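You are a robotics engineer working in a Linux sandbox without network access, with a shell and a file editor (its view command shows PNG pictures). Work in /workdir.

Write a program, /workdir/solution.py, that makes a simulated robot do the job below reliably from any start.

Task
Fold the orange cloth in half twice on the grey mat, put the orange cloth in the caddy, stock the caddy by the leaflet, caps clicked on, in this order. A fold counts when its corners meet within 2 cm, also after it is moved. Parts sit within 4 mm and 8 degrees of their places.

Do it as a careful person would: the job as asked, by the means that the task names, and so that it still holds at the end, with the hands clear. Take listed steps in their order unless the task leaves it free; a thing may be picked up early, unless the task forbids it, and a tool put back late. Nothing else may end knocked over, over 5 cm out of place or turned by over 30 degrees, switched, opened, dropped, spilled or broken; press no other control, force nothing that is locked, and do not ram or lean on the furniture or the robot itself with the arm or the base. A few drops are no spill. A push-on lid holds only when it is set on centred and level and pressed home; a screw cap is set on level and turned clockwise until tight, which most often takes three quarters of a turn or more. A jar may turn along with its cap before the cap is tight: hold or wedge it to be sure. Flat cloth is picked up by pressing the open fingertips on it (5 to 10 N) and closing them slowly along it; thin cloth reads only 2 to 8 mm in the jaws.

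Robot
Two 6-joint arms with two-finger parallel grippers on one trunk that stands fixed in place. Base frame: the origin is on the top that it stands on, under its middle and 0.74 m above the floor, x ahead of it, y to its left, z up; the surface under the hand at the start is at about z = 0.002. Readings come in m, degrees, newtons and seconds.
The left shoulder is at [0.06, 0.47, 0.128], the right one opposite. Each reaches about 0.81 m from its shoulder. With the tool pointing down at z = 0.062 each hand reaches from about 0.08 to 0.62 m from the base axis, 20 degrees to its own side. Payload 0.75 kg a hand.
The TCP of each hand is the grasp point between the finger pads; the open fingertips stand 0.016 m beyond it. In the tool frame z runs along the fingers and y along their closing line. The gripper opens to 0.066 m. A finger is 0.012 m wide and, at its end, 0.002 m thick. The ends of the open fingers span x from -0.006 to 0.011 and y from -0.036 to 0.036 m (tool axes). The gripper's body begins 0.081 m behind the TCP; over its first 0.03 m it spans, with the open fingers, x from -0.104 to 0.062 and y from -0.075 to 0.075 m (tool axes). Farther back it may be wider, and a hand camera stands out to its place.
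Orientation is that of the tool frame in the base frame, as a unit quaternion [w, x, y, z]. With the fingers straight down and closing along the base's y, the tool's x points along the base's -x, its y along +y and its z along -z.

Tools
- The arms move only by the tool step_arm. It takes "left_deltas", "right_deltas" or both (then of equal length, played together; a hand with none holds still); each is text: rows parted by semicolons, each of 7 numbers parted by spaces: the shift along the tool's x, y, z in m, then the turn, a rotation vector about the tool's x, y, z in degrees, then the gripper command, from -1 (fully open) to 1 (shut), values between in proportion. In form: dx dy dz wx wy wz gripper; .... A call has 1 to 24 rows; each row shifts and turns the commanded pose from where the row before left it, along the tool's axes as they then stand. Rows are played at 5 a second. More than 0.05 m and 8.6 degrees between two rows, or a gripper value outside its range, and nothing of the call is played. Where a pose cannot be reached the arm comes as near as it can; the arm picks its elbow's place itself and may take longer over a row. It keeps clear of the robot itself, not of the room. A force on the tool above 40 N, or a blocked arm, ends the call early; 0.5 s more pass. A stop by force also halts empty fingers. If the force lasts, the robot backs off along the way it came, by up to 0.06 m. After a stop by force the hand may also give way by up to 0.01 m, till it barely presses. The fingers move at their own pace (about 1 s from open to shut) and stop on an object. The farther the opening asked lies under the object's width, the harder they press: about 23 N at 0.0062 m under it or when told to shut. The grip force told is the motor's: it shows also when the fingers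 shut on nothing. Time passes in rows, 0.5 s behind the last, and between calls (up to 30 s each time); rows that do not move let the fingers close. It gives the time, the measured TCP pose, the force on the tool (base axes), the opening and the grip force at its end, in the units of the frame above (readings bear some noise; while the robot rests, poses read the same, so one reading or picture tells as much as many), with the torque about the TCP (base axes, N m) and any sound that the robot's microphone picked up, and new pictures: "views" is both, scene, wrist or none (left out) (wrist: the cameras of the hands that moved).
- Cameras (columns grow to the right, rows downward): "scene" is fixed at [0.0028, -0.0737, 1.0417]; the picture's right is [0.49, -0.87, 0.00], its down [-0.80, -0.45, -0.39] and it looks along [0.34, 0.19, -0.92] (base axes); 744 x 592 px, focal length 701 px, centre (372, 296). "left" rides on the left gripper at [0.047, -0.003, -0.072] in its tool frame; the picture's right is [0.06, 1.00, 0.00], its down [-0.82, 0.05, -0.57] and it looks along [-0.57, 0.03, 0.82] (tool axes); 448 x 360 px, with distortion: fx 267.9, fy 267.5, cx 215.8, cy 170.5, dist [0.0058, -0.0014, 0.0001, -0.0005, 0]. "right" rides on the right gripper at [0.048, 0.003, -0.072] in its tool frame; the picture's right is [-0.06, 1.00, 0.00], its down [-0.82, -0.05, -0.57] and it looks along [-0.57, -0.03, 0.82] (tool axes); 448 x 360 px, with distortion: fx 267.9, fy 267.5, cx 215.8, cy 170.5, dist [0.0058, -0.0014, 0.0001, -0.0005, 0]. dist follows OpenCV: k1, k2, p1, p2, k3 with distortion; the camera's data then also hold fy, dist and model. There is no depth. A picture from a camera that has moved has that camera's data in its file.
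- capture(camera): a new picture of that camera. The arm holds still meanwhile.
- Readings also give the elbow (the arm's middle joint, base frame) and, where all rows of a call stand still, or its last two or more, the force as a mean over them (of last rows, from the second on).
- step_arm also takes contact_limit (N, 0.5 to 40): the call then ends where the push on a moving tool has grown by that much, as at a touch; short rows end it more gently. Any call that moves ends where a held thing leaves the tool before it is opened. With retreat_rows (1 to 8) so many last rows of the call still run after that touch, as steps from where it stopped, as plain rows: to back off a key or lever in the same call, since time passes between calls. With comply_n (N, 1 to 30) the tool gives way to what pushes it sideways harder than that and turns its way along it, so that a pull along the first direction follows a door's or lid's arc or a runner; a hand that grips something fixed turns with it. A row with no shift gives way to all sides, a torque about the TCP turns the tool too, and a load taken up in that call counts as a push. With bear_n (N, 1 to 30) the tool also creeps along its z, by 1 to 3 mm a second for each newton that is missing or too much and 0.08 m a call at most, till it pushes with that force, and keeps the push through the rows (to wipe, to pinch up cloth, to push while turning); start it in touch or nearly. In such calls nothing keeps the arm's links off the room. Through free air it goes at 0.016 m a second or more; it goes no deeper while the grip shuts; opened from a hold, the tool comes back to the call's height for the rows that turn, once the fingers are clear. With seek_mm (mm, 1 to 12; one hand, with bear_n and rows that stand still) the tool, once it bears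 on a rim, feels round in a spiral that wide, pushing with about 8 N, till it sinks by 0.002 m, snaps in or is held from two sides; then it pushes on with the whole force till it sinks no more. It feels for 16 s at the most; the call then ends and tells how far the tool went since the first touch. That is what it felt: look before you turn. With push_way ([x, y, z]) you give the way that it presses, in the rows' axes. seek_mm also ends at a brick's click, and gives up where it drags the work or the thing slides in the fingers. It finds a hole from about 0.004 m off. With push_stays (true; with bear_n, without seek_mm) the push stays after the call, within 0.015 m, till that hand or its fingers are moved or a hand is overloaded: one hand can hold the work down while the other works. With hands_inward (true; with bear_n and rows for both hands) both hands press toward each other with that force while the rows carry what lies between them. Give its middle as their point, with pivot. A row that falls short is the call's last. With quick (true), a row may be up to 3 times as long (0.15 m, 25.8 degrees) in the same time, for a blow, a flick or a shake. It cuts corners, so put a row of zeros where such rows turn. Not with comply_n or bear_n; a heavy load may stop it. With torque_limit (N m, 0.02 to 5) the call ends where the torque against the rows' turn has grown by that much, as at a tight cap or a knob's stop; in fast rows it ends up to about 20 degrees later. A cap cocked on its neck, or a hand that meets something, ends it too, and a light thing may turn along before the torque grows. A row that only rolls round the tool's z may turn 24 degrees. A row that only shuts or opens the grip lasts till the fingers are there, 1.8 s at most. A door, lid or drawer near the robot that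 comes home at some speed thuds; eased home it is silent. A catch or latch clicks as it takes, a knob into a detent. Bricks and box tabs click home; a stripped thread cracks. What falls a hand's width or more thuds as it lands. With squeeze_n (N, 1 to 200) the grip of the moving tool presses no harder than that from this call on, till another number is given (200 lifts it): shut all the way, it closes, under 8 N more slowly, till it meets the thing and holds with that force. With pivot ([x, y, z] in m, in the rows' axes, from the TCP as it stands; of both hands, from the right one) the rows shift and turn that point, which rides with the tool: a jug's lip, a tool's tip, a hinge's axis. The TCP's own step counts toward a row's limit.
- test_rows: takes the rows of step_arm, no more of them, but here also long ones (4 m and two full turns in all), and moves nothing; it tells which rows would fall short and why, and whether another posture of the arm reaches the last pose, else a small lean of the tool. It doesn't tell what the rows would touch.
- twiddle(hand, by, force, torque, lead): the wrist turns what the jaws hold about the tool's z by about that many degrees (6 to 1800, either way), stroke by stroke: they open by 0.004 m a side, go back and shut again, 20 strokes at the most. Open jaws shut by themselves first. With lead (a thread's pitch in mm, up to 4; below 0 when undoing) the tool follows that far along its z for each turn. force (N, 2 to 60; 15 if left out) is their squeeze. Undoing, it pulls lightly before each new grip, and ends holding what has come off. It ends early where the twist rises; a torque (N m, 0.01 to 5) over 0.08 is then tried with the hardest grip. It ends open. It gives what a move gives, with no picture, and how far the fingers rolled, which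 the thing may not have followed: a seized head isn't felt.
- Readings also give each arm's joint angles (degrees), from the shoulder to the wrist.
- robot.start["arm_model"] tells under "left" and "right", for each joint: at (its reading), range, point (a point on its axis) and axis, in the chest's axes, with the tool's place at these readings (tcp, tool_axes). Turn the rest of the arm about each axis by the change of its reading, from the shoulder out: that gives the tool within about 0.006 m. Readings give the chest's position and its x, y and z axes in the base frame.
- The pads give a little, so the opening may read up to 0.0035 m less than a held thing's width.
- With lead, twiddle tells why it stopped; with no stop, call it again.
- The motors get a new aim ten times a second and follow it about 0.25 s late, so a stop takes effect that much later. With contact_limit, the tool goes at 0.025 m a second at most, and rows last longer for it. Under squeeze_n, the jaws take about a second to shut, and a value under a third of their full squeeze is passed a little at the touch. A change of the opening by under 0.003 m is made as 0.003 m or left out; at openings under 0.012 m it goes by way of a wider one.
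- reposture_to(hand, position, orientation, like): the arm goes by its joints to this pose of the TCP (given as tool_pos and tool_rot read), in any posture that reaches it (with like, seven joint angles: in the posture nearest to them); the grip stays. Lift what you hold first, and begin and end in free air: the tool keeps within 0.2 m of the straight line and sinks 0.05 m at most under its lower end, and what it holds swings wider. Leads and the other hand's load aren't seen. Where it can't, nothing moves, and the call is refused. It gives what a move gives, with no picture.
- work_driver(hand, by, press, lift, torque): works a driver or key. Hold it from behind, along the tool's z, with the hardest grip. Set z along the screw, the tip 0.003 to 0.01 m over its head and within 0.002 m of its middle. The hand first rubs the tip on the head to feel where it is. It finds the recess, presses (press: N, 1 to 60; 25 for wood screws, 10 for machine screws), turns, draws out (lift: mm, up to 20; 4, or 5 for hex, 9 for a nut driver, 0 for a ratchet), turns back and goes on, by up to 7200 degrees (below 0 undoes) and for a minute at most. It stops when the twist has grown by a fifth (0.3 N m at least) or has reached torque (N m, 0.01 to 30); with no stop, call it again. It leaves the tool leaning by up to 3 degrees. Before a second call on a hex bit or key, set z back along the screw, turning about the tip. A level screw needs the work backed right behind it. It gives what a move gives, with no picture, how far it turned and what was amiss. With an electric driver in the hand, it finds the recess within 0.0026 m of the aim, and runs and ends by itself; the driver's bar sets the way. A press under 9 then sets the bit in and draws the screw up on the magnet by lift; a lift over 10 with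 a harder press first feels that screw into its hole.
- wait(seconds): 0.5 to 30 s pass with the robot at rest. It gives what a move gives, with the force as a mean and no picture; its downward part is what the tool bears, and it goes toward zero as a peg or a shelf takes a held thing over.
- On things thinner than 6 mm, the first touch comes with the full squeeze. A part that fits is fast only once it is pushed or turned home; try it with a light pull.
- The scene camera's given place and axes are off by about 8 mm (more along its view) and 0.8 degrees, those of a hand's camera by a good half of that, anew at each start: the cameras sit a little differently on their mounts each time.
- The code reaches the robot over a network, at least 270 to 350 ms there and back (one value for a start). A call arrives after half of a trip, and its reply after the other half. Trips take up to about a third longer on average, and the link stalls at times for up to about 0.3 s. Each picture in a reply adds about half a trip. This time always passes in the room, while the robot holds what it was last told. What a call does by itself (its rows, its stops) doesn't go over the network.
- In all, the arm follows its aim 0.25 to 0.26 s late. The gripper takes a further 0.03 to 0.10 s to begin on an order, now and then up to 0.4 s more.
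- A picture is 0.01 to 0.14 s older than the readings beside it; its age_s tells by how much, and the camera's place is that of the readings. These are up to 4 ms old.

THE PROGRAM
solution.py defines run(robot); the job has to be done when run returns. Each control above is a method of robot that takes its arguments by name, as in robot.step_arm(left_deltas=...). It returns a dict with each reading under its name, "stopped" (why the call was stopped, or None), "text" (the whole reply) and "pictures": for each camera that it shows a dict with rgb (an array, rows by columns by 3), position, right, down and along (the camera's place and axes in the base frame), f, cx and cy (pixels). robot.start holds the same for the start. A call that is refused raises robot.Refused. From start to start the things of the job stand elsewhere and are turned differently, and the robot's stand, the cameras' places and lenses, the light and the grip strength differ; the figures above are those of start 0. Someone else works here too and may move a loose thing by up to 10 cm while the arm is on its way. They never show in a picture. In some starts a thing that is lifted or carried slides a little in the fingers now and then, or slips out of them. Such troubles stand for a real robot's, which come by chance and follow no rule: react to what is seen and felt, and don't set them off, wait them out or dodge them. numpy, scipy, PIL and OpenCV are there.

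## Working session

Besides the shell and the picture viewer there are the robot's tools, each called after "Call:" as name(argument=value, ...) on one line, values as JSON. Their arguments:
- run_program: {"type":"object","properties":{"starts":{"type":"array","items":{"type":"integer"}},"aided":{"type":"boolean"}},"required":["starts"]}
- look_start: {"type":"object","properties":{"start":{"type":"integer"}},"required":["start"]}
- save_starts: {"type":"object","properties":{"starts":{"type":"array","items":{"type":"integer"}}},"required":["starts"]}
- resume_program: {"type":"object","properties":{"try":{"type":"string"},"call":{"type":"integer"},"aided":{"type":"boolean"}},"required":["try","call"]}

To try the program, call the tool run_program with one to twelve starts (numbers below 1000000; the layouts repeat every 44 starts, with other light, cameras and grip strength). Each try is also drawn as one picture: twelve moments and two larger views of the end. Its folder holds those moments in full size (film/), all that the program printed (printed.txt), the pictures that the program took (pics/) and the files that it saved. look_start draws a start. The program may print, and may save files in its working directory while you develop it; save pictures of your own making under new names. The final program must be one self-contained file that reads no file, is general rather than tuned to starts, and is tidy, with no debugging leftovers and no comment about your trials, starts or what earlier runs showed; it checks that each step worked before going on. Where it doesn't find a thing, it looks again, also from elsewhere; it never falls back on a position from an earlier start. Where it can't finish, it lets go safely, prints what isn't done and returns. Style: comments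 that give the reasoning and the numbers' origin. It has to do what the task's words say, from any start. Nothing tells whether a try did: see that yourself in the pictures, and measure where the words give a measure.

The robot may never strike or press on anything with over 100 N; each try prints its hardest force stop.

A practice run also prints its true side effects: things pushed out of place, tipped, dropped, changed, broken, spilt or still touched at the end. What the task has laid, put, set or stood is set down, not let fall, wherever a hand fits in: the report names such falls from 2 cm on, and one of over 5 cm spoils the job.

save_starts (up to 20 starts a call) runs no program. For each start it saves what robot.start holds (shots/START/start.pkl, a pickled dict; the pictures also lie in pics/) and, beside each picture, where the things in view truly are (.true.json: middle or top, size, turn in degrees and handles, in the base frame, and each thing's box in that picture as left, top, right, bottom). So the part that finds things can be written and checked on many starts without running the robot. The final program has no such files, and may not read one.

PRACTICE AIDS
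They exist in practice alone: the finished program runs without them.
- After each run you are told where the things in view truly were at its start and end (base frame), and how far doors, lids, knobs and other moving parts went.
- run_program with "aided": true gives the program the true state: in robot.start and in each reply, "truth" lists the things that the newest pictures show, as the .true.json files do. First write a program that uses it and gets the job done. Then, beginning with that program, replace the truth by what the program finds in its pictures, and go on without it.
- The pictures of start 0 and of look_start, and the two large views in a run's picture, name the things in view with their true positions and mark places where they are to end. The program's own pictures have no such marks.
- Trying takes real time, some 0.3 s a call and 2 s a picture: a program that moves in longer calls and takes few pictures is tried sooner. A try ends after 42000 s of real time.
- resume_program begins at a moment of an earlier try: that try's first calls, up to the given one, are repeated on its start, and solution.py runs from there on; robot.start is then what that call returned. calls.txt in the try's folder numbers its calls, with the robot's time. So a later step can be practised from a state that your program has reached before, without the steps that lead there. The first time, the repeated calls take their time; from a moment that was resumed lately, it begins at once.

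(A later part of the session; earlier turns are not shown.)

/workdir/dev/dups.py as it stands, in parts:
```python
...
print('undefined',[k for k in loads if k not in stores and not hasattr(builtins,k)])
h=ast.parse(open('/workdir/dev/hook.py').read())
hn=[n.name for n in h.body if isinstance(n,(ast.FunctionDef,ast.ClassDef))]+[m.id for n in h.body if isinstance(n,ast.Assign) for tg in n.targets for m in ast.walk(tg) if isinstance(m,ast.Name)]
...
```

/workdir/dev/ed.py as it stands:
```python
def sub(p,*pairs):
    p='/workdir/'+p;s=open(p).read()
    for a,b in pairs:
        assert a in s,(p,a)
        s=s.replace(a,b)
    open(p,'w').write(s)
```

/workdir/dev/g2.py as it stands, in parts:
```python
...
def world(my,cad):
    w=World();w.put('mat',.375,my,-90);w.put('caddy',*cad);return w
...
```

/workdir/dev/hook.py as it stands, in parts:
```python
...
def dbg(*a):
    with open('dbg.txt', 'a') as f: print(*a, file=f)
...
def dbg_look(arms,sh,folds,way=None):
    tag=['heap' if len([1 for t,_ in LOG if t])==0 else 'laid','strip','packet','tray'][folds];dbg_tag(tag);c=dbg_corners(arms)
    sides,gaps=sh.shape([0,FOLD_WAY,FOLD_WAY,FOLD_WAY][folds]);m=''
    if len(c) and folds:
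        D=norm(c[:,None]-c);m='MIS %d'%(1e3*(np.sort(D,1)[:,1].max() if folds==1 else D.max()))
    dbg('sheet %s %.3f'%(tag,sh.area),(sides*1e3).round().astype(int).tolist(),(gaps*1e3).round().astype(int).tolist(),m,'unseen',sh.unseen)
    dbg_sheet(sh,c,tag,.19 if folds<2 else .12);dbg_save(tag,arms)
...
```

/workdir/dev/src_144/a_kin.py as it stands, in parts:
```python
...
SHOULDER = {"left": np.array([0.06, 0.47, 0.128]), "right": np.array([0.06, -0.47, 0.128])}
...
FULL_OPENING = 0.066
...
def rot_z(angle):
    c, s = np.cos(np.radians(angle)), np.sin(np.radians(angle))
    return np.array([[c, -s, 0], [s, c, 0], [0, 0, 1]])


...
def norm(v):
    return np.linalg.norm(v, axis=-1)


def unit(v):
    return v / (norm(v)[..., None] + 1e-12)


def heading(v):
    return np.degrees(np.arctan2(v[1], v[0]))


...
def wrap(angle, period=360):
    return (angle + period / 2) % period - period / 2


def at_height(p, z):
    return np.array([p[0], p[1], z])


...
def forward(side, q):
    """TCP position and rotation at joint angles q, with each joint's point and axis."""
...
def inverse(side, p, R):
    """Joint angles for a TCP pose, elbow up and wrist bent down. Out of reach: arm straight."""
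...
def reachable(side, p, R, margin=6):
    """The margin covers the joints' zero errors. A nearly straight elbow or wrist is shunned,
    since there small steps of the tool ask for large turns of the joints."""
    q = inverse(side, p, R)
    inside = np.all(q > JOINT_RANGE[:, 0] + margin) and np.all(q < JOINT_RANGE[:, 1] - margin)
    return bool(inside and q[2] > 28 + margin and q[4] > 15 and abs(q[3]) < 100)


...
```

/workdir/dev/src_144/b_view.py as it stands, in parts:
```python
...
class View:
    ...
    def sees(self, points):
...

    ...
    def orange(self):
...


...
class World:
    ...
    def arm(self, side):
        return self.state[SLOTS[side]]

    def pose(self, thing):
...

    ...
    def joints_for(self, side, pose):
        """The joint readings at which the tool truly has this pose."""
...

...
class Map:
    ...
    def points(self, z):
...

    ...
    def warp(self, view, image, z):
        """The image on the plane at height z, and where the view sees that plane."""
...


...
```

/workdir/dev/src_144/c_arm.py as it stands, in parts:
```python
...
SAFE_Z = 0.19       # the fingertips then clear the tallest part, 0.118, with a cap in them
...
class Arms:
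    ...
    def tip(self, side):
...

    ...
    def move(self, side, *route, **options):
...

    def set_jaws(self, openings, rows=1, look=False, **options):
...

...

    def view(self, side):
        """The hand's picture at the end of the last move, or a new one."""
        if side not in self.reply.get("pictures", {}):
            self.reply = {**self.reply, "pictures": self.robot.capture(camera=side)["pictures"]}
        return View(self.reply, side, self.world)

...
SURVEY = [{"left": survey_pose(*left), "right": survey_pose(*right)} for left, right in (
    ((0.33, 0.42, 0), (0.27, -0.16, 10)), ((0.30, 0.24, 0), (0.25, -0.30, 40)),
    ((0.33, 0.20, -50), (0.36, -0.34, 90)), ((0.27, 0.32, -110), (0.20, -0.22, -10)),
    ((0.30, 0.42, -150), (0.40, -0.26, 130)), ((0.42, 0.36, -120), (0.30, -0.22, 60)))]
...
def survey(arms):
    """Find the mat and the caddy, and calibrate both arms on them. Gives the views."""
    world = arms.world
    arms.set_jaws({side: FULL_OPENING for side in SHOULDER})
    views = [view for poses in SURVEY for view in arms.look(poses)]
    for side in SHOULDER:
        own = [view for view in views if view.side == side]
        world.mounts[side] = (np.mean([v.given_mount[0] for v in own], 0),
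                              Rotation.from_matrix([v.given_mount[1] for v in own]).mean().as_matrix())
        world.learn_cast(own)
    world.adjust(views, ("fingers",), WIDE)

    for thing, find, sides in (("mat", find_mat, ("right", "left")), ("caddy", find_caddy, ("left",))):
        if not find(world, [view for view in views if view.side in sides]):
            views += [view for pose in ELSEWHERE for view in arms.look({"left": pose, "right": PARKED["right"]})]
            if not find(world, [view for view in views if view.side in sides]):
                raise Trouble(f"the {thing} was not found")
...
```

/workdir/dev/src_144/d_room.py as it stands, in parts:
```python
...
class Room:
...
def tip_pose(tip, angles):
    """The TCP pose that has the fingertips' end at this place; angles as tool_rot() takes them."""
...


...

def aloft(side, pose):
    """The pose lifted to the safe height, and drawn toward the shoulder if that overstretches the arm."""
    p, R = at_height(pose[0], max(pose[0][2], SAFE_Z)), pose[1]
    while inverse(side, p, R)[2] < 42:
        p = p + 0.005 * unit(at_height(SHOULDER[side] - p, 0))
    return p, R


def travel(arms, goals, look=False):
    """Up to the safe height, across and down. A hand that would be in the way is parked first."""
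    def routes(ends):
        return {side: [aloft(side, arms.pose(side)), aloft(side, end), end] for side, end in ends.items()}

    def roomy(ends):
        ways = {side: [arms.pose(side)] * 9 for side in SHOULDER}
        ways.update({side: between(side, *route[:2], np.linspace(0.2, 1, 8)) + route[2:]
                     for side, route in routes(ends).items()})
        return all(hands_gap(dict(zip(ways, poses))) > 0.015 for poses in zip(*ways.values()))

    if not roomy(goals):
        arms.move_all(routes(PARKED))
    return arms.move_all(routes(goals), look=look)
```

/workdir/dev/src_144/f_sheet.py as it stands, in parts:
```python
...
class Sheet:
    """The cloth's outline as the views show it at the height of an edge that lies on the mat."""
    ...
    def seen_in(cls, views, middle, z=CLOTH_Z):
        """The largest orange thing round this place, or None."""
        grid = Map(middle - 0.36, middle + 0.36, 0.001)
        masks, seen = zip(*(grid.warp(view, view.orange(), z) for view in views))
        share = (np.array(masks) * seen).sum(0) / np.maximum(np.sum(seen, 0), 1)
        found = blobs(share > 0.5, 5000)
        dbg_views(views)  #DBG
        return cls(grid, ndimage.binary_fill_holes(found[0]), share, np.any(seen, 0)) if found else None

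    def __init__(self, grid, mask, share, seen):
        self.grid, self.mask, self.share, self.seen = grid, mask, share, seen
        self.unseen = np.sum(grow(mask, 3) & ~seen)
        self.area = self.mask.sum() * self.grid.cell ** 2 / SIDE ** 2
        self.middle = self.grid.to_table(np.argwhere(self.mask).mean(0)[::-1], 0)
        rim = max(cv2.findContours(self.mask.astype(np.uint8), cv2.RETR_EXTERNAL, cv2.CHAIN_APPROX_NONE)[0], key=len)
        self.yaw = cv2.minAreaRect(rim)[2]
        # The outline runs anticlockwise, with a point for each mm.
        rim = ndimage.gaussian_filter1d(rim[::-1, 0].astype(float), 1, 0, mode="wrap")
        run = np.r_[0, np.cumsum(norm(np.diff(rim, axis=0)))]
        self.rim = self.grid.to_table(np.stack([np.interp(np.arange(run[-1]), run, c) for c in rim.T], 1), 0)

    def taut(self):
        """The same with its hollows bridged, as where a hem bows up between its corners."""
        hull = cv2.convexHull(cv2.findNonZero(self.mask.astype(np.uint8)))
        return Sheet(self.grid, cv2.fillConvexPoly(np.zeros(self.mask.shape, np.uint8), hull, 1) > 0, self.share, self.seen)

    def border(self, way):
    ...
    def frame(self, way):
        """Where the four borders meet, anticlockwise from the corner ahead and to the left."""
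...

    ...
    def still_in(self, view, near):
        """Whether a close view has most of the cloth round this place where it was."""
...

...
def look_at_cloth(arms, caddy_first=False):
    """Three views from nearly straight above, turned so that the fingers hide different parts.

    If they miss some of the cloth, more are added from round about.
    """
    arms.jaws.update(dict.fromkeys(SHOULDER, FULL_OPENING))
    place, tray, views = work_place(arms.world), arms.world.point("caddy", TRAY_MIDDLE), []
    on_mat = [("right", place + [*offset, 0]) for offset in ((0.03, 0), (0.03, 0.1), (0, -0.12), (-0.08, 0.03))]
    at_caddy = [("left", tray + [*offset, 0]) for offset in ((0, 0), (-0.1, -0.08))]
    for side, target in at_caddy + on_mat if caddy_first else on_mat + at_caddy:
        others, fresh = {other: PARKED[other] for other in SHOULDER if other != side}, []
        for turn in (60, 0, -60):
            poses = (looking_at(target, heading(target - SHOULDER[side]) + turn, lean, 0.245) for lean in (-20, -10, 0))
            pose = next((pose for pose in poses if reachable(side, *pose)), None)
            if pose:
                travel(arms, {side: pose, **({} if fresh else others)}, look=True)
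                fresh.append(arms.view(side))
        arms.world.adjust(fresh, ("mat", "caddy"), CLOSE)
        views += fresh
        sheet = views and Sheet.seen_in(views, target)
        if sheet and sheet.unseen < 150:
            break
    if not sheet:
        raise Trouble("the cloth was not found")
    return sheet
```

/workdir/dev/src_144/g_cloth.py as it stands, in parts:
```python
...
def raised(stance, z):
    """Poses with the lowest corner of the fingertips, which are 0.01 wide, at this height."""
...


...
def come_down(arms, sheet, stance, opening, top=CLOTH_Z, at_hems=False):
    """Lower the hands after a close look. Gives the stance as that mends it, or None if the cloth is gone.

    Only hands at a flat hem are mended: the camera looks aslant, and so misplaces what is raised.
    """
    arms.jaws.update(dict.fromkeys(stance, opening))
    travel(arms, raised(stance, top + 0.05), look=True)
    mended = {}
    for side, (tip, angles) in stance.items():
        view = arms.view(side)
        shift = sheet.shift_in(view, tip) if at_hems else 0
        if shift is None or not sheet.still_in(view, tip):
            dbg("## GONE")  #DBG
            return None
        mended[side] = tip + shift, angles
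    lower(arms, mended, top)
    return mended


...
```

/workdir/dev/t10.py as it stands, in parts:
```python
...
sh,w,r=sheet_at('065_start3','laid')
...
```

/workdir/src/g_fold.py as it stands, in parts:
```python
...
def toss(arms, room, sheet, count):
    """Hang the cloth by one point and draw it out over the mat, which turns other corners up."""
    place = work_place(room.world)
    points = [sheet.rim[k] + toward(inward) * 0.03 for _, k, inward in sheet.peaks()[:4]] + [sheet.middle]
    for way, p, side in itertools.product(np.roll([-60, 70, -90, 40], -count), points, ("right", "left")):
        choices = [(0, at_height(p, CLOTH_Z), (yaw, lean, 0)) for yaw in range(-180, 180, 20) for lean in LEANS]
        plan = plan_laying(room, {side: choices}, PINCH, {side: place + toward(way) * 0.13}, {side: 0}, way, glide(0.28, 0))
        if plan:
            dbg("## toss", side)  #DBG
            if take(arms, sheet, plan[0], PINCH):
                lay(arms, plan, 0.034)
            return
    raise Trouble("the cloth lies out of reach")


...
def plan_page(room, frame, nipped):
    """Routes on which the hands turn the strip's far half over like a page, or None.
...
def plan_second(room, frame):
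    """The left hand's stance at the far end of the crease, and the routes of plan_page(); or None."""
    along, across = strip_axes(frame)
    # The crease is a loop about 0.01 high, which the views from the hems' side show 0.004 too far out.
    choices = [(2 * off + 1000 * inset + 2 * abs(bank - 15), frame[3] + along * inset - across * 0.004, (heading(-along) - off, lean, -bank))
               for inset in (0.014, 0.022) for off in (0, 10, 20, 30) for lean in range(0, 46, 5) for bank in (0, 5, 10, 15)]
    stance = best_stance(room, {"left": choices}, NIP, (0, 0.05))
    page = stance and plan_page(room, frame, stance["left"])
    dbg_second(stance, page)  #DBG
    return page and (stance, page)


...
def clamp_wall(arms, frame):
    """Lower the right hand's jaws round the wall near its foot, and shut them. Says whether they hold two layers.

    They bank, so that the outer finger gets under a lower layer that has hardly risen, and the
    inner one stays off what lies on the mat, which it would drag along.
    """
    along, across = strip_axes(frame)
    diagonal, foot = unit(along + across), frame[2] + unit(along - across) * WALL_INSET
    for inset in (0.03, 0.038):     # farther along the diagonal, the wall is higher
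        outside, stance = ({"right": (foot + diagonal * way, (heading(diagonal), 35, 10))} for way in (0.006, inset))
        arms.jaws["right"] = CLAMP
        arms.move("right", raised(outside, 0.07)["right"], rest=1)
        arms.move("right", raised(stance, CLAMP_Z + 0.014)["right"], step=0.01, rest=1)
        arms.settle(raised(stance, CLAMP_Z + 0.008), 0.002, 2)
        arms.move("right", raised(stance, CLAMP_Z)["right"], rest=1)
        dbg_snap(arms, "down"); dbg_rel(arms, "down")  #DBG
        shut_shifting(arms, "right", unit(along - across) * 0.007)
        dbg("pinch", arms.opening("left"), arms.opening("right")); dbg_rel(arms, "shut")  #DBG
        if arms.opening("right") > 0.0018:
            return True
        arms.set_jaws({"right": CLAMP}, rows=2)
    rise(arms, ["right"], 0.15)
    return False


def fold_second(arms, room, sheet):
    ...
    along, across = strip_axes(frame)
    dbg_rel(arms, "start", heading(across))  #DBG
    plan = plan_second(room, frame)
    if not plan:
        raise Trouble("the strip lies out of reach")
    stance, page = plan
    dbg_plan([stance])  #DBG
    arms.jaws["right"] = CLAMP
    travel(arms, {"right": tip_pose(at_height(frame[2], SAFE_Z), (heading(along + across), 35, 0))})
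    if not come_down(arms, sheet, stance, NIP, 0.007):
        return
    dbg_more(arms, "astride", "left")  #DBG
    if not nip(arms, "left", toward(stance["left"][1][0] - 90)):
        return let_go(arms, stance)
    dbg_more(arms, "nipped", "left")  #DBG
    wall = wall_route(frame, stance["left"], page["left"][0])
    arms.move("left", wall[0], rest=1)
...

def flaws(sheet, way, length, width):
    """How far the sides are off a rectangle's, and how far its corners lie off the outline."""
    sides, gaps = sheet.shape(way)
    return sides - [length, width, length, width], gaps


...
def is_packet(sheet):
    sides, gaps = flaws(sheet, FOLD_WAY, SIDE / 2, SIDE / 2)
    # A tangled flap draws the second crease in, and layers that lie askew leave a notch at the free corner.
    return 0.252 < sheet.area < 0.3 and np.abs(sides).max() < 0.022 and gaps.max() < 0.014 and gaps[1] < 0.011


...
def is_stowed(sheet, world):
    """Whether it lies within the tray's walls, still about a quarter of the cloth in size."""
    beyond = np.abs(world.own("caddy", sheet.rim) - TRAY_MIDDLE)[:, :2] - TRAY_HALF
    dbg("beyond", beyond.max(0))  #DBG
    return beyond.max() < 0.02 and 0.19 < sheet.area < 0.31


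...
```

View /workdir/dev/v/a.png

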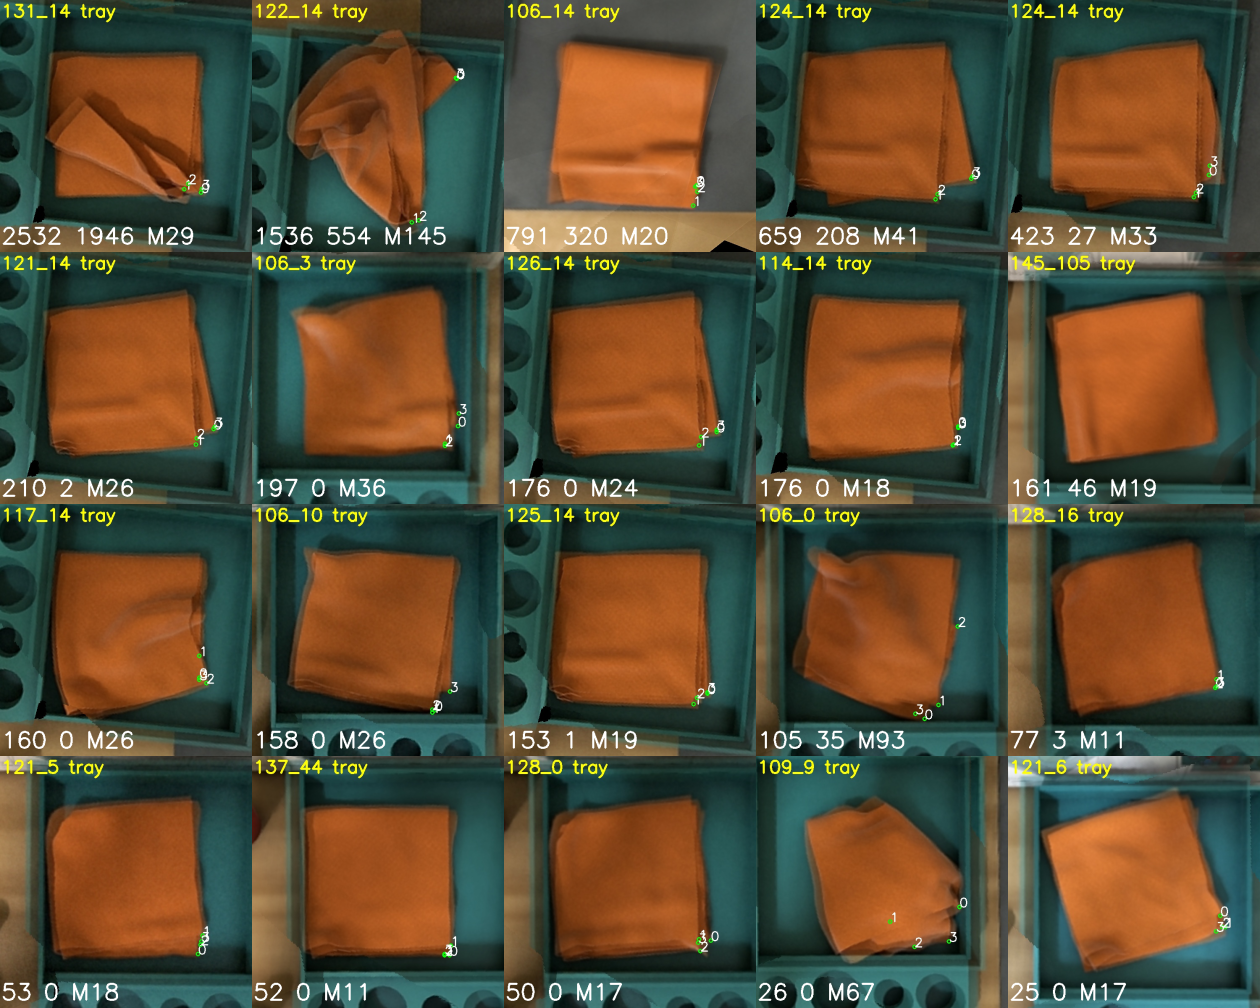

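```bash
cd /workdir; grep -n "def read_pose" -A8 src/b_view.py; grep -n "def joints_for" -A12 src/b_view.py; cat > /tmp/e3.py <<'EOF'
import sys; sys.path.insert(0,'/workdir/dev')
from ed import sub
sub('src/a_kin.py',
 ('''    """The margin covers the joints' zero errors. A nearly straight elbow or wrist is shunned,
    since there small steps of the tool ask for large turns of the joints."""
''','''    """The margin covers the joints' zero errors; the last joint also keeps 8 degrees for a short stroke.

    A nearly straight elbow or wrist is shunned: there small steps of the tool ask for large turns of the joints.
    """
'''),
 ("and q[4] > 15 and abs(q[3]) < 100)","and q[4] > 15 and abs(q[3]) < 100 and abs(q[5]) < 167 - margin)"))
sub('src/c_arm.py',
 ('''    def view(self, side):''','''    def bend(self, side, pose):
        """Go to this pose by the joints if the elbow is about straight, which it is at 11 degrees.

        From there rows may bend it the wrong way, where it jams.
        """
        if self.reply[side + "_joint angles"][3] < 15:
            joints = self.world.joints_for(side, pose)
            p, R = forward(side, joints)[:2]
            self.reply = self.robot.reposture_to(hand=side, position=p.tolist(), like=np.insert(joints, 2, 0).tolist(),
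                                                 orientation=np.roll(Rotation.from_matrix(R).as_quat(), 1).tolist())
            dbg("## BEND", side, self.reply[side + "_joint angles"], joints)  #DBG

    def view(self, side):'''),
 ('''    arms.set_jaws({side: FULL_OPENING for side in SHOULDER})
    views = [view''','''    arms.jaws.update(dict.fromkeys(SHOULDER, FULL_OPENING))
    travel(arms, SURVEY[0])
    views = [view'''))
sub('src/d_room.py',
 ('''def aloft(side, pose):
    """The pose lifted to the safe height, and drawn toward the shoulder if that overstretches the arm."""
    p, R = at_height(pose[0], max(pose[0][2], SAFE_Z)), pose[1]
    while inverse(side, p, R)[2] < 42:
        p = p + 0.005 * unit(at_height(SHOULDER[side] - p, 0))
    return p, R
''','''def drawn_in(side, pose, elbow):
    """The pose, or one nearer to the shoulder that leaves the elbow bent to this angle."""
    p, R = pose
    while inverse(side, p, R)[2] < elbow:
        p = p + 0.003 * unit(at_height(SHOULDER[side] - p, 0))
    return p, R


def aloft(side, pose):
    """The pose lifted to the safe height. That must neither overstretch the arm nor roll the wrist past its end."""
    p, R = drawn_in(side, (at_height(pose[0], max(pose[0][2], SAFE_Z)), pose[1]), 42)
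    before, after = inverse(side, *pose)[5], inverse(side, p, R)[5]
    roll = before + wrap(after - before)
    return p, R @ rot_z(np.clip(roll, -168, 168) - roll)
'''),
 ('''    if not roomy(goals):
''','''    for side in SHOULDER:
        arms.bend(side, aloft(side, arms.pose(side)))
    if not roomy(goals):
'''))
sub('src/f_sheet.py',
 ('''        masks, seen = zip(*(grid.warp(view, view.orange(), z) for view in views))
        share = (np.array(masks) * seen).sum(0) / np.maximum(np.sum(seen, 0), 1)
''','''        seen = [view.sees(grid.points(z)) for view in views]
        share, light = (sum(grid.warp(view, image, z)[0] * own for view, image, own in zip(views, images, seen))
                        / np.maximum(np.sum(seen, 0), 1)
                        for images in ([view.orange() for view in views], [view.light for view in views]))
'''),
 ("found[0]), share, np.any(seen, 0))","found[0]), share, light, np.any(seen, 0))"),
 ('''mask, share, seen):
        self.grid, self.mask, self.share, self.seen = grid, mask, share, seen''','''mask, share, light, seen):
        self.grid, self.mask, self.share, self.light, self.seen = grid, mask, share, light, seen'''),
 ('''        return Sheet(self.grid, cv2.fillConvexPoly(np.zeros(self.mask.shape, np.uint8), hull, 1) > 0, self.share, self.seen)
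''','''        mask = cv2.fillConvexPoly(np.zeros(self.mask.shape, np.uint8), hull, 1) > 0
        return Sheet(self.grid, mask, self.share, self.light, self.seen)

    def furrows(self):
        """The square mm of dark lines on its face, as a wavy or tangled top layer casts them."""
        face = ndimage.distance_transform_edt(self.mask) > 18     # the layers' own edges lie nearer to the outline
        return np.sum((ndimage.grey_closing(self.light, 15) - self.light)[face] > 0.15)
'''))
sub('src/g_cloth.py',
 ("        if shift is None or not sheet.still_in(view, tip):","        if shift is None or norm((arms.tip(side) - tip)[:2]) > 0.03 or not sheet.still_in(view, tip):"),
 ("or None if the cloth is gone.","or None if they are not over the cloth."))
sub('src/g_fold.py',
 ('''    """Hang the cloth by one point and draw it out over the mat, which turns other corners up."""''',
  '''    """Hang the cloth by one point and draw it out over the mat, which turns other corners up.

    Each time another point and another way are tried first.
    """'''),
 ("-count), points, (","-count), np.roll(points, -count, 0), ("),
 ('''    return 0.252 < sheet.area < 0.3 and np.abs(sides).max() < 0.022 and gaps.max() < 0.014 and gaps[1] < 0.011''',
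  '''    return (0.252 < sheet.area < 0.3 and np.abs(sides).max() < 0.022 and gaps.max() < 0.014 and gaps[1] < 0.011
            and sheet.furrows() < FURROWS)'''),
 ('''def flaws(sheet, way''','''FURROWS = 700       # a smooth packet shows up to 500 square mm of dark lines, a tangled one 800 and more


def flaws(sheet, way'''),
 ('''still about a quarter of the cloth in size."""''','''still smooth and about a quarter of the cloth in size."""'''),
 ("and 0.19 < sheet.area < 0.31","and 0.19 < sheet.area < 0.31 and sheet.furrows() < FURROWS"),
 ('''        arms.move("right", raised(outside, 0.07)["right"], rest=1)''','''        arms.move("right", drawn_in("right", raised(outside, 0.07)["right"], 28), rest=1)'''),
 ('''{"right": tip_pose(at_height(frame[2], SAFE_Z), (heading(along + across), 35, 0))})''','''{"right": aloft("right", tip_pose(frame[2], (heading(along + across), 35, 0)))})'''),
 ('''    page = stance and plan_page(room, frame, stance["left"])''','''    clamp = tip_pose(frame[2] + unit(along + across) * 0.03, (heading(along + across), 35, 10))
    page = stance and reachable("right", *clamp, margin=0) and plan_page(room, frame, stance["left"])'''),
)
sub('dev/hook.py',("m,'unseen',sh.unseen)","m,'unseen',sh.unseen,'fur',sh.furrows())"))
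sub('dev/c.sh',("GAP","GAP\\|BEND"))
EOF
python /tmp/e3.py; python dev/build.py dev; python dev/dups.py | grep -v "\[\]"; timeout 550 python dev/t10.py "range(20)" 2>&1 | tail -22 | cut -c1-150
```

```text
66:def read_pose(reply, side):
67-    turn = Rotation.from_quat(np.roll(reply[side + "_tool_rot"], -1))
68-    return np.array(reply[side + "_tool_pos"], float), turn.as_matrix()
69-
70-
71-def sample(image, pixels, order=1, outside=None):
72-    mode = {"mode": "nearest"} if outside is None else {"cval": outside}
73-    return ndimage.map_coordinates(image, [pixels[..., 1], pixels[..., 0]], order=order, **mode)
74-
265:    def joints_for(self, side, pose):
266-        """The joint readings at which the tool truly has this pose."""
267-        e = self.arm(side)
268-        origin, tilt = moved((SHOULDER[side], np.eye(3)), e[STAND])
269-        joints = inverse(side, SHOULDER[side] + tilt.T @ (pose[0] - origin), tilt.T @ pose[1]) - e[ZEROS]
270-        return joints - e[SAG] * gravity_torque(side, joints)
271-
272-    def camera_pose(self, side, tool, errors=None):
273-        e = self.arm(side) if errors is None else errors
274-        p, R = moved(self.mounts[side], e[MOUNT])
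275-        return tool[0] + tool[1] @ p, tool[1] @ R
276-
277-    def learn_cast(self, views):
lines 2647 long 1
Traceback (most recent call last):
  File "/workdir/dev/t10.py", line 22, in <module>
    try:fold_first(Arms(Fake(r),w),room,rect(work_place(w)+[.015,0,0],-4,.279,.279))
                                        ~~~~^^^^^^^^^^^^^^^^^^^^^^^^^^^^^^^^^^^^^^^
  File "/workdir/dev/t10.py", line 9, in rect
    g=Map(c-.36,c+.36,.001);P=g.points(0)-c;m=(np.abs(P@toward(way))<l/2)&(np.abs(P@toward(way+90))<w/2);return Sheet(g,m,m*1.,m|True)
                                                                                                                ~~~~~^^^^^^^^^^^^^^^^^
TypeError: Sheet.__init__() missing 1 required positional argument: 'seen'
```

```bash
cd /workdir; sed -i 's/Sheet(g,m,m\*1.,m|True)/Sheet(g,m,m*1.,m*1.,m|True)/' dev/t10.py; timeout 550 python dev/t10.py "range(20)" 2>&1 | tail -22 | cut -c1-160
```

```text
0 3s 2 84 [[216, 9], [493, -20]] [-6, 30, -15] 11/-34 4/-34 -3/-33 -7/-33 -16/-31 -15/-23 R 39/-3 | L [20, -45] [20, -45] [0, 0] [5, 0] R [-10, -15]
1 2s 2 84 [[216, 44], [493, 15]] [-6, 25, -15] 11/-34 4/-34 -3/-33 -7/-33 -8/-33 -8/-33 R 39/-3 | L [5, -45] [5, -45] [5, -45] [5, -30] R [-20, -15]
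2 3s 2 84 [[216, 31], [493, 2]] [-6, 30, -10] 11/-34 4/-34 -3/-33 -7/-33 -8/-33 -8/-33 R 39/-3 | L [5, -45] [5, -45] [10, -15] [10, -15] R [-15, -15]
3 2s 2 84 [[216, 44], [493, 15]] [-6, 20, -15] 11/-34 4/-34 -3/-33 -7/-33 -8/-33 -8/-33 R 39/-3 | L [5, -45] [5, -45] [10, -15] [0, 0] R [-10, -30]
4 2s 2 84 [[216, 44], [493, 15]] [-6, 20, -15] 11/-34 4/-34 -3/-33 -7/-33 -8/-33 -8/-33 R 39/-3 | L [5, -45] [5, -45] [5, -45] [5, -30] R [-20, -15]
5 3s 2 84 [[216, 9], [493, -20]] [-6, 30, -15] 11/-34 4/-34 -3/-33 -7/-33 -8/-33 -7/-25 R 39/-3 | L [20, -45] [20, -45] [5, -15] [5, -15] R [-10, -15]
6 2s 2 84 [[216, 44], [493, 15]] [-6, 20, -15] 11/-34 4/-34 -3/-33 -7/-33 -8/-33 -8/-33 R 39/-3 | L [5, -45] [5, -45] [5, -30] [15, -15] R [-20, -15]
7 3s 2 84 [[216, 9], [493, -20]] [-6, 30, -15] 11/-34 4/-34 -3/-33 -7/-33 -8/-33 -7/-25 R 39/-3 | L [20, -45] [20, -45] [5, -15] [0, -15] R [-10, -15]
8 2s 2 84 [[216, 44], [493, 15]] [-6, 25, -15] 11/-34 4/-34 -3/-33 -7/-33 -8/-33 -8/-33 R 39/-3 | L [5, -45] [5, -45] [5, -45] [5, -45] R [-20, -15]
9 2s 2 84 [[216, 44], [493, 15]] [-6, 20, -15] 11/-34 4/-34 -3/-33 -7/-33 -8/-33 -8/-33 R 39/-3 | L [5, -45] [5, -45] [5, -30] [15, -15] R [-20, -15]
10 2s 2 84 [[216, 44], [493, 15]] [-6, 20, -15] 11/-34 4/-34 -3/-33 -7/-33 -16/-31 -15/-23 R 39/-3 | L [5, -45] [5, -45] [10, 0] [10, 0] R [-15, -15]
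11 2s 2 84 [[216, 44], [493, 15]] [-6, 20, -15] 11/-34 4/-34 -3/-33 -7/-33 -8/-33 -8/-33 R 39/-3 | L [5, -45] [5, -45] [5, -30] [5, -30] R [-20, -15]
12 2s 2 84 [[216, 44], [493, 15]] [-6, 20, -15] 11/-34 4/-34 -3/-33 -7/-33 -8/-33 -8/-33 R 39/-3 | L [5, -45] [5, -45] [0, -30] [0, -30] R [-20, -15]
13 2s 2 84 [[216, 44], [493, 15]] [-6, 20, -15] 11/-34 4/-34 -3/-33 -7/-33 -8/-33 -8/-33 R 39/-3 | L [5, -45] [5, -45] [5, -45] [5, -45] R [-20, -15]
14 3s 3 84 [[216, -42], [493, -71]] [-6, 30, -15] 11/-34 4/-34 -3/-33 -7/-33 -8/-33 -7/-25 R 39/-3 | L [35, -45] [30, -45] [10, -15] [10, -15] R [-10, 0]
15 2s 2 84 [[216, 44], [493, 15]] [-6, 25, -15] 11/-34 4/-34 -3/-33 -7/-33 -8/-33 -8/-33 R 39/-3 | L [5, -45] [5, -45] [5, -30] [15, -15] R [-20, -15]
16 3s 2 84 [[216, 9], [493, -20]] [-6, 30, -15] 11/-34 4/-34 -3/-33 -7/-33 -8/-33 -7/-25 R 39/-3 | L [20, -45] [20, -45] [5, -15] [0, -15] R [-10, -15]
17 2s 2 84 [[216, 44], [493, 15]] [-6, 20, -15] 11/-34 4/-34 -3/-33 -7/-33 -8/-33 -8/-33 R 39/-3 | L [5, -45] [5, -45] [5, -30] [15, -15] R [-20, -15]
18 2s 2 84 [[216, 44], [493, 15]] [-6, 20, -15] 11/-34 4/-34 -3/-33 -7/-33 -8/-33 -8/-33 R 39/-3 | L [5, -45] [5, -45] [5, -45] [5, -45] R [-20, -15]
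19 2s 2 84 [[216, 44], [493, 15]] [-6, 20, -15] 11/-34 4/-34 -3/-33 -7/-33 -8/-33 -8/-33 R 39/-3 | L [5, -45] [5, -45] [5, -45] [5, -30] R [-20, -15]
```

Call:
run_program(starts=[105,94,102,100,101,143], aided=true)

```text
start 105: the program ran to its end; ended at 863 s after 387 calls; force stops 2, the hardest at 40 N; side effects: none; picture: runs/147_start105/film.png
truly, at the start (base frame, m): orange cloth middle [0.431, -0.144, 0.02], its own corners [[0.322, -0.104, 0.007], [0.384, -0.17, 0.003], [0.5, -0.24, 0.006], [0.483, -0.031, 0.004]], 35% lying open; grey mat top [0.375, -0.095, 0.002], turned -90.0 degrees; caddy top [0.446, 0.25, 0.004], turned -90.0 degrees; white spray bottle middle [0.24, 0.187, 0.048], turned -80.0 degrees; red air blower middle [0.48, 0.435, 0.059], turned -172.0 degrees; yellow swab tube middle [0.109, 0.022, 0.039], turned 126.0 degrees; green putty pot middle [0.256, 0.382, 0.022], turned 5.0 degrees; blue bottle cap middle [0.481, 0.493, 0.015], turned -103.0 degrees; black tube cap middle [0.356, 0.419, 0.009], turned -126.0 degrees; green pot lid middle [0.165, 0.356, 0.008], turned -104.0 degrees; teal cleaning caddy middle [0.415, 0.25, 0.017], turned -90.0 degrees; leaflet middle [0.644, 0.335, 0.133], turned -90.0 degrees
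truly, at the end (base frame, m): orange cloth middle [0.454, 0.26, 0.008], its own corners [[0.387, 0.196, 0.006], [0.395, 0.191, 0.015], [0.398, 0.19, 0.016], [0.399, 0.186, 0.005]], 26% lying open; grey mat top [0.375, -0.095, 0.002], turned -90.0 degrees; caddy top [0.451, 0.249, 0.004], turned -90.0 degrees; white spray bottle middle [0.327, 0.319, 0.052], turned -52.0 degrees; red air blower middle [0.325, 0.268, 0.063], turned 180.0 degrees; yellow swab tube middle [0.327, 0.218, 0.043], turned -123.0 degrees; green putty pot middle [0.326, 0.177, 0.026], turned -49.0 degrees; blue bottle cap middle [0.327, 0.319, 0.091], turned 173.0 degrees; black tube cap middle [0.327, 0.218, 0.081], turned 156.0 degrees; green pot lid middle [0.326, 0.177, 0.048], turned -135.0 degrees; red data plug middle [0.257, -0.495, 0.004], turned 90.0 degrees; yellow data plug middle [0.306, -0.495, 0.004], turned 90.0 degrees; red data lead middle [0.233, -0.403, 0.002]; yellow data lead middle [0.33, -0.403, 0.002]; yellow data plug middle [0.354, -0.495, 0.004], turned 90.0 degrees; blue data plug middle [0.403, -0.495, 0.004], turned 90.0 degrees

start 94: the program ran to its end; ended at 871 s after 375 calls; force stops 0; side effects: none; picture: runs/147_start94/film.png
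truly, at the start (base frame, m): orange cloth middle [0.42, -0.181, 0.022], its own corners [[0.317, -0.162, 0.005], [0.371, -0.217, 0.003], [0.516, -0.264, 0.003], [0.473, -0.078, 0.012]], 29% lying open; grey mat top [0.375, -0.145, 0.002], turned -90.0 degrees; caddy top [0.446, 0.2, 0.004], turned -90.0 degrees; white spray bottle middle [0.336, 0.458, 0.048], turned -20.0 degrees; yellow swab tube middle [0.244, 0.17, 0.039], turned -6.0 degrees; green putty pot middle [0.26, 0.397, 0.022], turned -80.0 degrees; blue bottle cap middle [0.395, 0.348, 0.015], turned -147.0 degrees; black tube cap middle [0.32, 0.375, 0.009], turned 156.0 degrees; green pot lid middle [0.157, 0.254, 0.008], turned 107.0 degrees; teal cleaning caddy middle [0.415, 0.2, 0.017], turned -90.0 degrees; leaflet middle [0.644, 0.285, 0.133], turned -90.0 degrees
truly, at the end (base frame, m): orange cloth middle [0.44, 0.218, 0.009], its own corners [[0.378, 0.152, 0.009], [0.387, 0.145, 0.017], [0.376, 0.149, 0.015], [0.376, 0.15, 0.011]], 25% lying open; grey mat top [0.375, -0.145, 0.002], turned -90.0 degrees; caddy top [0.446, 0.2, 0.004], turned -90.0 degrees; white spray bottle middle [0.321, 0.27, 0.052], turned -55.0 degrees; red air blower middle [0.32, 0.221, 0.063], turned -1.0 degrees; yellow swab tube middle [0.321, 0.171, 0.043], turned -176.0 degrees; green putty pot middle [0.32, 0.131, 0.026], turned -103.0 degrees; blue bottle cap middle [0.321, 0.27, 0.091], turned -95.0 degrees; black tube cap middle [0.321, 0.171, 0.081], turned 126.0 degrees; green pot lid middle [0.32, 0.131, 0.048], turned 91.0 degrees; yellow data lead middle [0.33, -0.453, 0.002]; red data lead middle [0.233, -0.453, 0.002]; yellow data plug middle [0.306, -0.545, 0.004], turned 90.0 degrees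; red data plug middle [0.257, -0.545, 0.004], turned 90.0 degrees; yellow data plug middle [0.354, -0.545, 0.004], turned 90.0 degrees; red data plug middle [0.209, -0.545, 0.004], turned 90.0 degrees

start 102: the program ran to its end; ended at 919 s after 351 calls; force stops 0; side effects: none; picture: runs/147_start102/film.png
truly, at the start (base frame, m): orange cloth middle [0.43, -0.206, 0.019], its own corners [[0.321, -0.177, 0.003], [0.379, -0.245, 0.003], [0.508, -0.305, 0.003], [0.496, -0.087, 0.004]], 39% lying open; grey mat top [0.375, -0.145, 0.002], turned -90.0 degrees; caddy top [0.391, 0.095, 0.006], turned 175.0 degrees; white spray bottle middle [0.225, 0.374, 0.048], turned 158.0 degrees; yellow swab tube middle [0.145, 0.233, 0.039], turned -52.0 degrees; green putty pot middle [0.122, 0.07, 0.022], turned -161.0 degrees; blue bottle cap middle [0.506, 0.376, 0.015], turned -136.0 degrees; black tube cap middle [0.437, 0.395, 0.009], turned -132.0 degrees; green pot lid middle [0.277, 0.302, 0.008], turned -104.0 degrees; leaflet middle [0.644, 0.285, 0.133], turned -90.0 degrees; teal cleaning caddy middle [0.394, 0.126, 0.018], turned 175.0 degrees
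truly, at the end (base frame, m): orange cloth middle [0.389, 0.114, 0.01], its own corners [[0.334, 0.043, 0.012], [0.321, 0.052, 0.015], [0.324, 0.05, 0.016], [0.332, 0.043, 0.007]], 26% lying open; caddy top [0.391, 0.095, 0.006], turned 175.0 degrees; white spray bottle middle [0.472, 0.213, 0.052], turned 118.0 degrees; red air blower middle [0.42, 0.218, 0.063], turned -166.0 degrees; yellow swab tube middle [0.372, 0.222, 0.043], turned 9.0 degrees; green putty pot middle [0.33, 0.227, 0.026], turned -162.0 degrees; blue bottle cap middle [0.472, 0.213, 0.091], turned -17.0 degrees; black tube cap middle [0.372, 0.222, 0.081], turned -130.0 degrees; green pot lid middle [0.33, 0.227, 0.048], turned -46.0 degrees; red data lead middle [0.233, -0.453, 0.002]; yellow data lead middle [0.33, -0.453, 0.002]; red data plug middle [0.257, -0.545, 0.004], turned 90.0 degrees; yellow data plug middle [0.306, -0.545, 0.004], turned 90.0 degrees; red data plug middle [0.209, -0.545, 0.004], turned 90.0 degrees; yellow data plug middle [0.354, -0.545, 0.004], turned 90.0 degrees; blue data lead middle [0.427, -0.453, 0.002]

start 100: the program ran to its end; ended at 906 s after 381 calls; force stops 0; side effects: none; picture: runs/147_start100/film.png
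truly, at the start (base frame, m): orange cloth middle [0.424, -0.208, 0.021], its own corners [[0.34, -0.151, 0.019], [0.372, -0.226, 0.003], [0.445, -0.31, 0.004], [0.482, -0.122, 0.003]], 26% lying open; grey mat top [0.375, -0.145, 0.002], turned -90.0 degrees; caddy top [0.446, 0.2, 0.004], turned -90.0 degrees; white spray bottle middle [0.341, 0.369, 0.048], turned -8.0 degrees; red air blower middle [0.231, 0.41, 0.059], turned -104.0 degrees; yellow swab tube middle [0.161, 0.14, 0.039], turned 145.0 degrees; green putty pot middle [0.129, 0.253, 0.022], turned -52.0 degrees; blue bottle cap middle [0.439, 0.372, 0.015], turned -76.0 degrees; black tube cap middle [0.331, 0.432, 0.009], turned 43.0 degrees; green pot lid middle [0.438, 0.433, 0.008], turned 174.0 degrees; teal cleaning caddy middle [0.415, 0.2, 0.017], turned -90.0 degrees; leaflet middle [0.644, 0.285, 0.133], turned -90.0 degrees
truly, at the end (base frame, m): orange cloth middle [0.446, 0.214, 0.009], its own corners [[0.393, 0.137, 0.005], [0.394, 0.138, 0.007], [0.393, 0.137, 0.011], [0.407, 0.142, 0.012]], 25% lying open; grey mat top [0.375, -0.145, 0.002], turned -90.0 degrees; caddy top [0.446, 0.2, 0.004], turned -90.0 degrees; white spray bottle middle [0.32, 0.272, 0.052], turned -32.0 degrees; red air blower middle [0.32, 0.221, 0.063], turned -139.0 degrees; yellow swab tube middle [0.322, 0.17, 0.043], turned -49.0 degrees; green putty pot middle [0.32, 0.129, 0.026], turned -41.0 degrees; blue bottle cap middle [0.32, 0.272, 0.091], turned -73.0 degrees; black tube cap middle [0.322, 0.17, 0.081], turned -32.0 degrees; green pot lid middle [0.32, 0.129, 0.048], turned 96.0 degrees; yellow data lead middle [0.33, -0.453, 0.002]; red data lead middle [0.233, -0.453, 0.002]; yellow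 data plug middle [0.306, -0.545, 0.004], turned 90.0 degrees; yellow data plug middle [0.354, -0.545, 0.004], turned 90.0 degrees; blue data lead middle [0.427, -0.453, 0.002]; blue data plug middle [0.403, -0.545, 0.004], turned 90.0 degrees

start 101: the program ran to its end; ended at 849 s after 363 calls; force stops 0; side effects: none; picture: runs/147_start101/film.png
truly, at the start (base frame, m): orange cloth middle [0.429, -0.126, 0.021], its own corners [[0.334, -0.089, 0.017], [0.381, -0.143, 0.003], [0.457, -0.232, 0.003], [0.437, -0.041, 0.016]], 26% lying open; grey mat top [0.375, -0.145, 0.002], turned -90.0 degrees; caddy top [0.446, 0.2, 0.004], turned -90.0 degrees; white spray bottle middle [0.508, 0.342, 0.048], turned 3.0 degrees; red air blower middle [0.03, 0.262, 0.059], turned -130.0 degrees; yellow swab tube middle [0.096, -0.011, 0.039], turned 13.0 degrees; green putty pot middle [0.445, 0.343, 0.022], turned 78.0 degrees; blue bottle cap middle [0.314, 0.339, 0.015], turned -63.0 degrees; black tube cap middle [0.409, 0.42, 0.009], turned -51.0 degrees; green pot lid middle [0.191, 0.188, 0.008], turned -171.0 degrees; teal cleaning caddy middle [0.415, 0.2, 0.017], turned -90.0 degrees; yellow data lead middle [0.33, -0.453, 0.002]; leaflet middle [0.644, 0.285, 0.133], turned -90.0 degrees
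truly, at the end (base frame, m): orange cloth middle [0.442, 0.218, 0.008], its own corners [[0.386, 0.143, 0.005], [0.387, 0.144, 0.007], [0.388, 0.143, 0.009], [0.396, 0.14, 0.011]], 26% lying open; grey mat top [0.375, -0.145, 0.002], turned -90.0 degrees; caddy top [0.447, 0.2, 0.004], turned -90.0 degrees; white spray bottle middle [0.322, 0.269, 0.052], turned 11.0 degrees; red air blower middle [0.32, 0.219, 0.063], turned -84.0 degrees; yellow swab tube middle [0.323, 0.17, 0.043], turned 152.0 degrees; green putty pot middle [0.323, 0.128, 0.026], turned 82.0 degrees; blue bottle cap middle [0.322, 0.269, 0.091], turned -172.0 degrees; black tube cap middle [0.323, 0.17, 0.081], turned -112.0 degrees; green pot lid middle [0.323, 0.128, 0.048], turned 172.0 degrees; red data lead middle [0.233, -0.453, 0.002]; yellow data lead middle [0.33, -0.453, 0.002]; red data plug middle [0.257, -0.545, 0.004], turned 90.0 degrees; yellow data plug middle [0.306, -0.545, 0.004], turned 90.0 degrees; yellow data plug middle [0.354, -0.545, 0.004], turned 90.0 degrees; blue data lead middle [0.427, -0.453, 0.002]

start 143: the program ran to its end; ended at 781 s after 340 calls; force stops 0; side effects: none; picture: runs/147_start143/film.png
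truly, at the start (base frame, m): orange cloth middle [0.409, -0.131, 0.02], its own corners [[0.308, -0.095, 0.003], [0.364, -0.155, 0.003], [0.497, -0.216, 0.004], [0.466, -0.018, 0.004]], 35% lying open; grey mat top [0.375, -0.145, 0.002], turned -90.0 degrees; white spray bottle middle [0.214, 0.332, 0.048], turned -147.0 degrees; red air blower middle [0.145, 0.156, 0.059], turned -89.0 degrees; yellow swab tube middle [0.223, 0.4, 0.039], turned -37.0 degrees; green putty pot middle [0.228, 0.173, 0.022], turned 97.0 degrees; blue bottle cap middle [0.42, 0.369, 0.015], turned -100.0 degrees; black tube cap middle [0.226, 0.266, 0.009], turned -104.0 degrees; green pot lid middle [0.219, 0.099, 0.008], turned 111.0 degrees; teal cleaning caddy middle [0.415, 0.2, 0.017], turned -90.0 degrees; leaflet middle [0.644, 0.285, 0.133], turned -90.0 degrees
truly, at the end (base frame, m): orange cloth middle [0.45, 0.217, 0.008], its own corners [[0.398, 0.137, 0.01], [0.402, 0.136, 0.017], [0.396, 0.142, 0.005], [0.397, 0.143, 0.007]], 26% lying open; grey mat top [0.375, -0.145, 0.002], turned -90.0 degrees; caddy top [0.445, 0.201, 0.004], turned -91.0 degrees; white spray bottle middle [0.319, 0.272, 0.052], turned -133.0 degrees; red air blower middle [0.319, 0.222, 0.063], turned -68.0 degrees; yellow swab tube middle [0.319, 0.173, 0.043], turned 78.0 degrees; green putty pot middle [0.318, 0.132, 0.026], turned 104.0 degrees; blue bottle cap middle [0.319, 0.272, 0.091], turned -120.0 degrees; black tube cap middle [0.319, 0.173, 0.081], turned -33.0 degrees; green pot lid middle [0.318, 0.132, 0.048], turned 96.0 degrees; yellow data lead middle [0.33, -0.453, 0.002]; red data lead middle [0.233, -0.453, 0.002]; yellow data plug middle [0.306, -0.545, 0.004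], turned 90.0 degrees; red data plug middle [0.257, -0.545, 0.004], turned 90.0 degrees; yellow data plug middle [0.354, -0.545, 0.004], turned 90.0 degrees; blue data lead middle [0.427, -0.453, 0.002]
```

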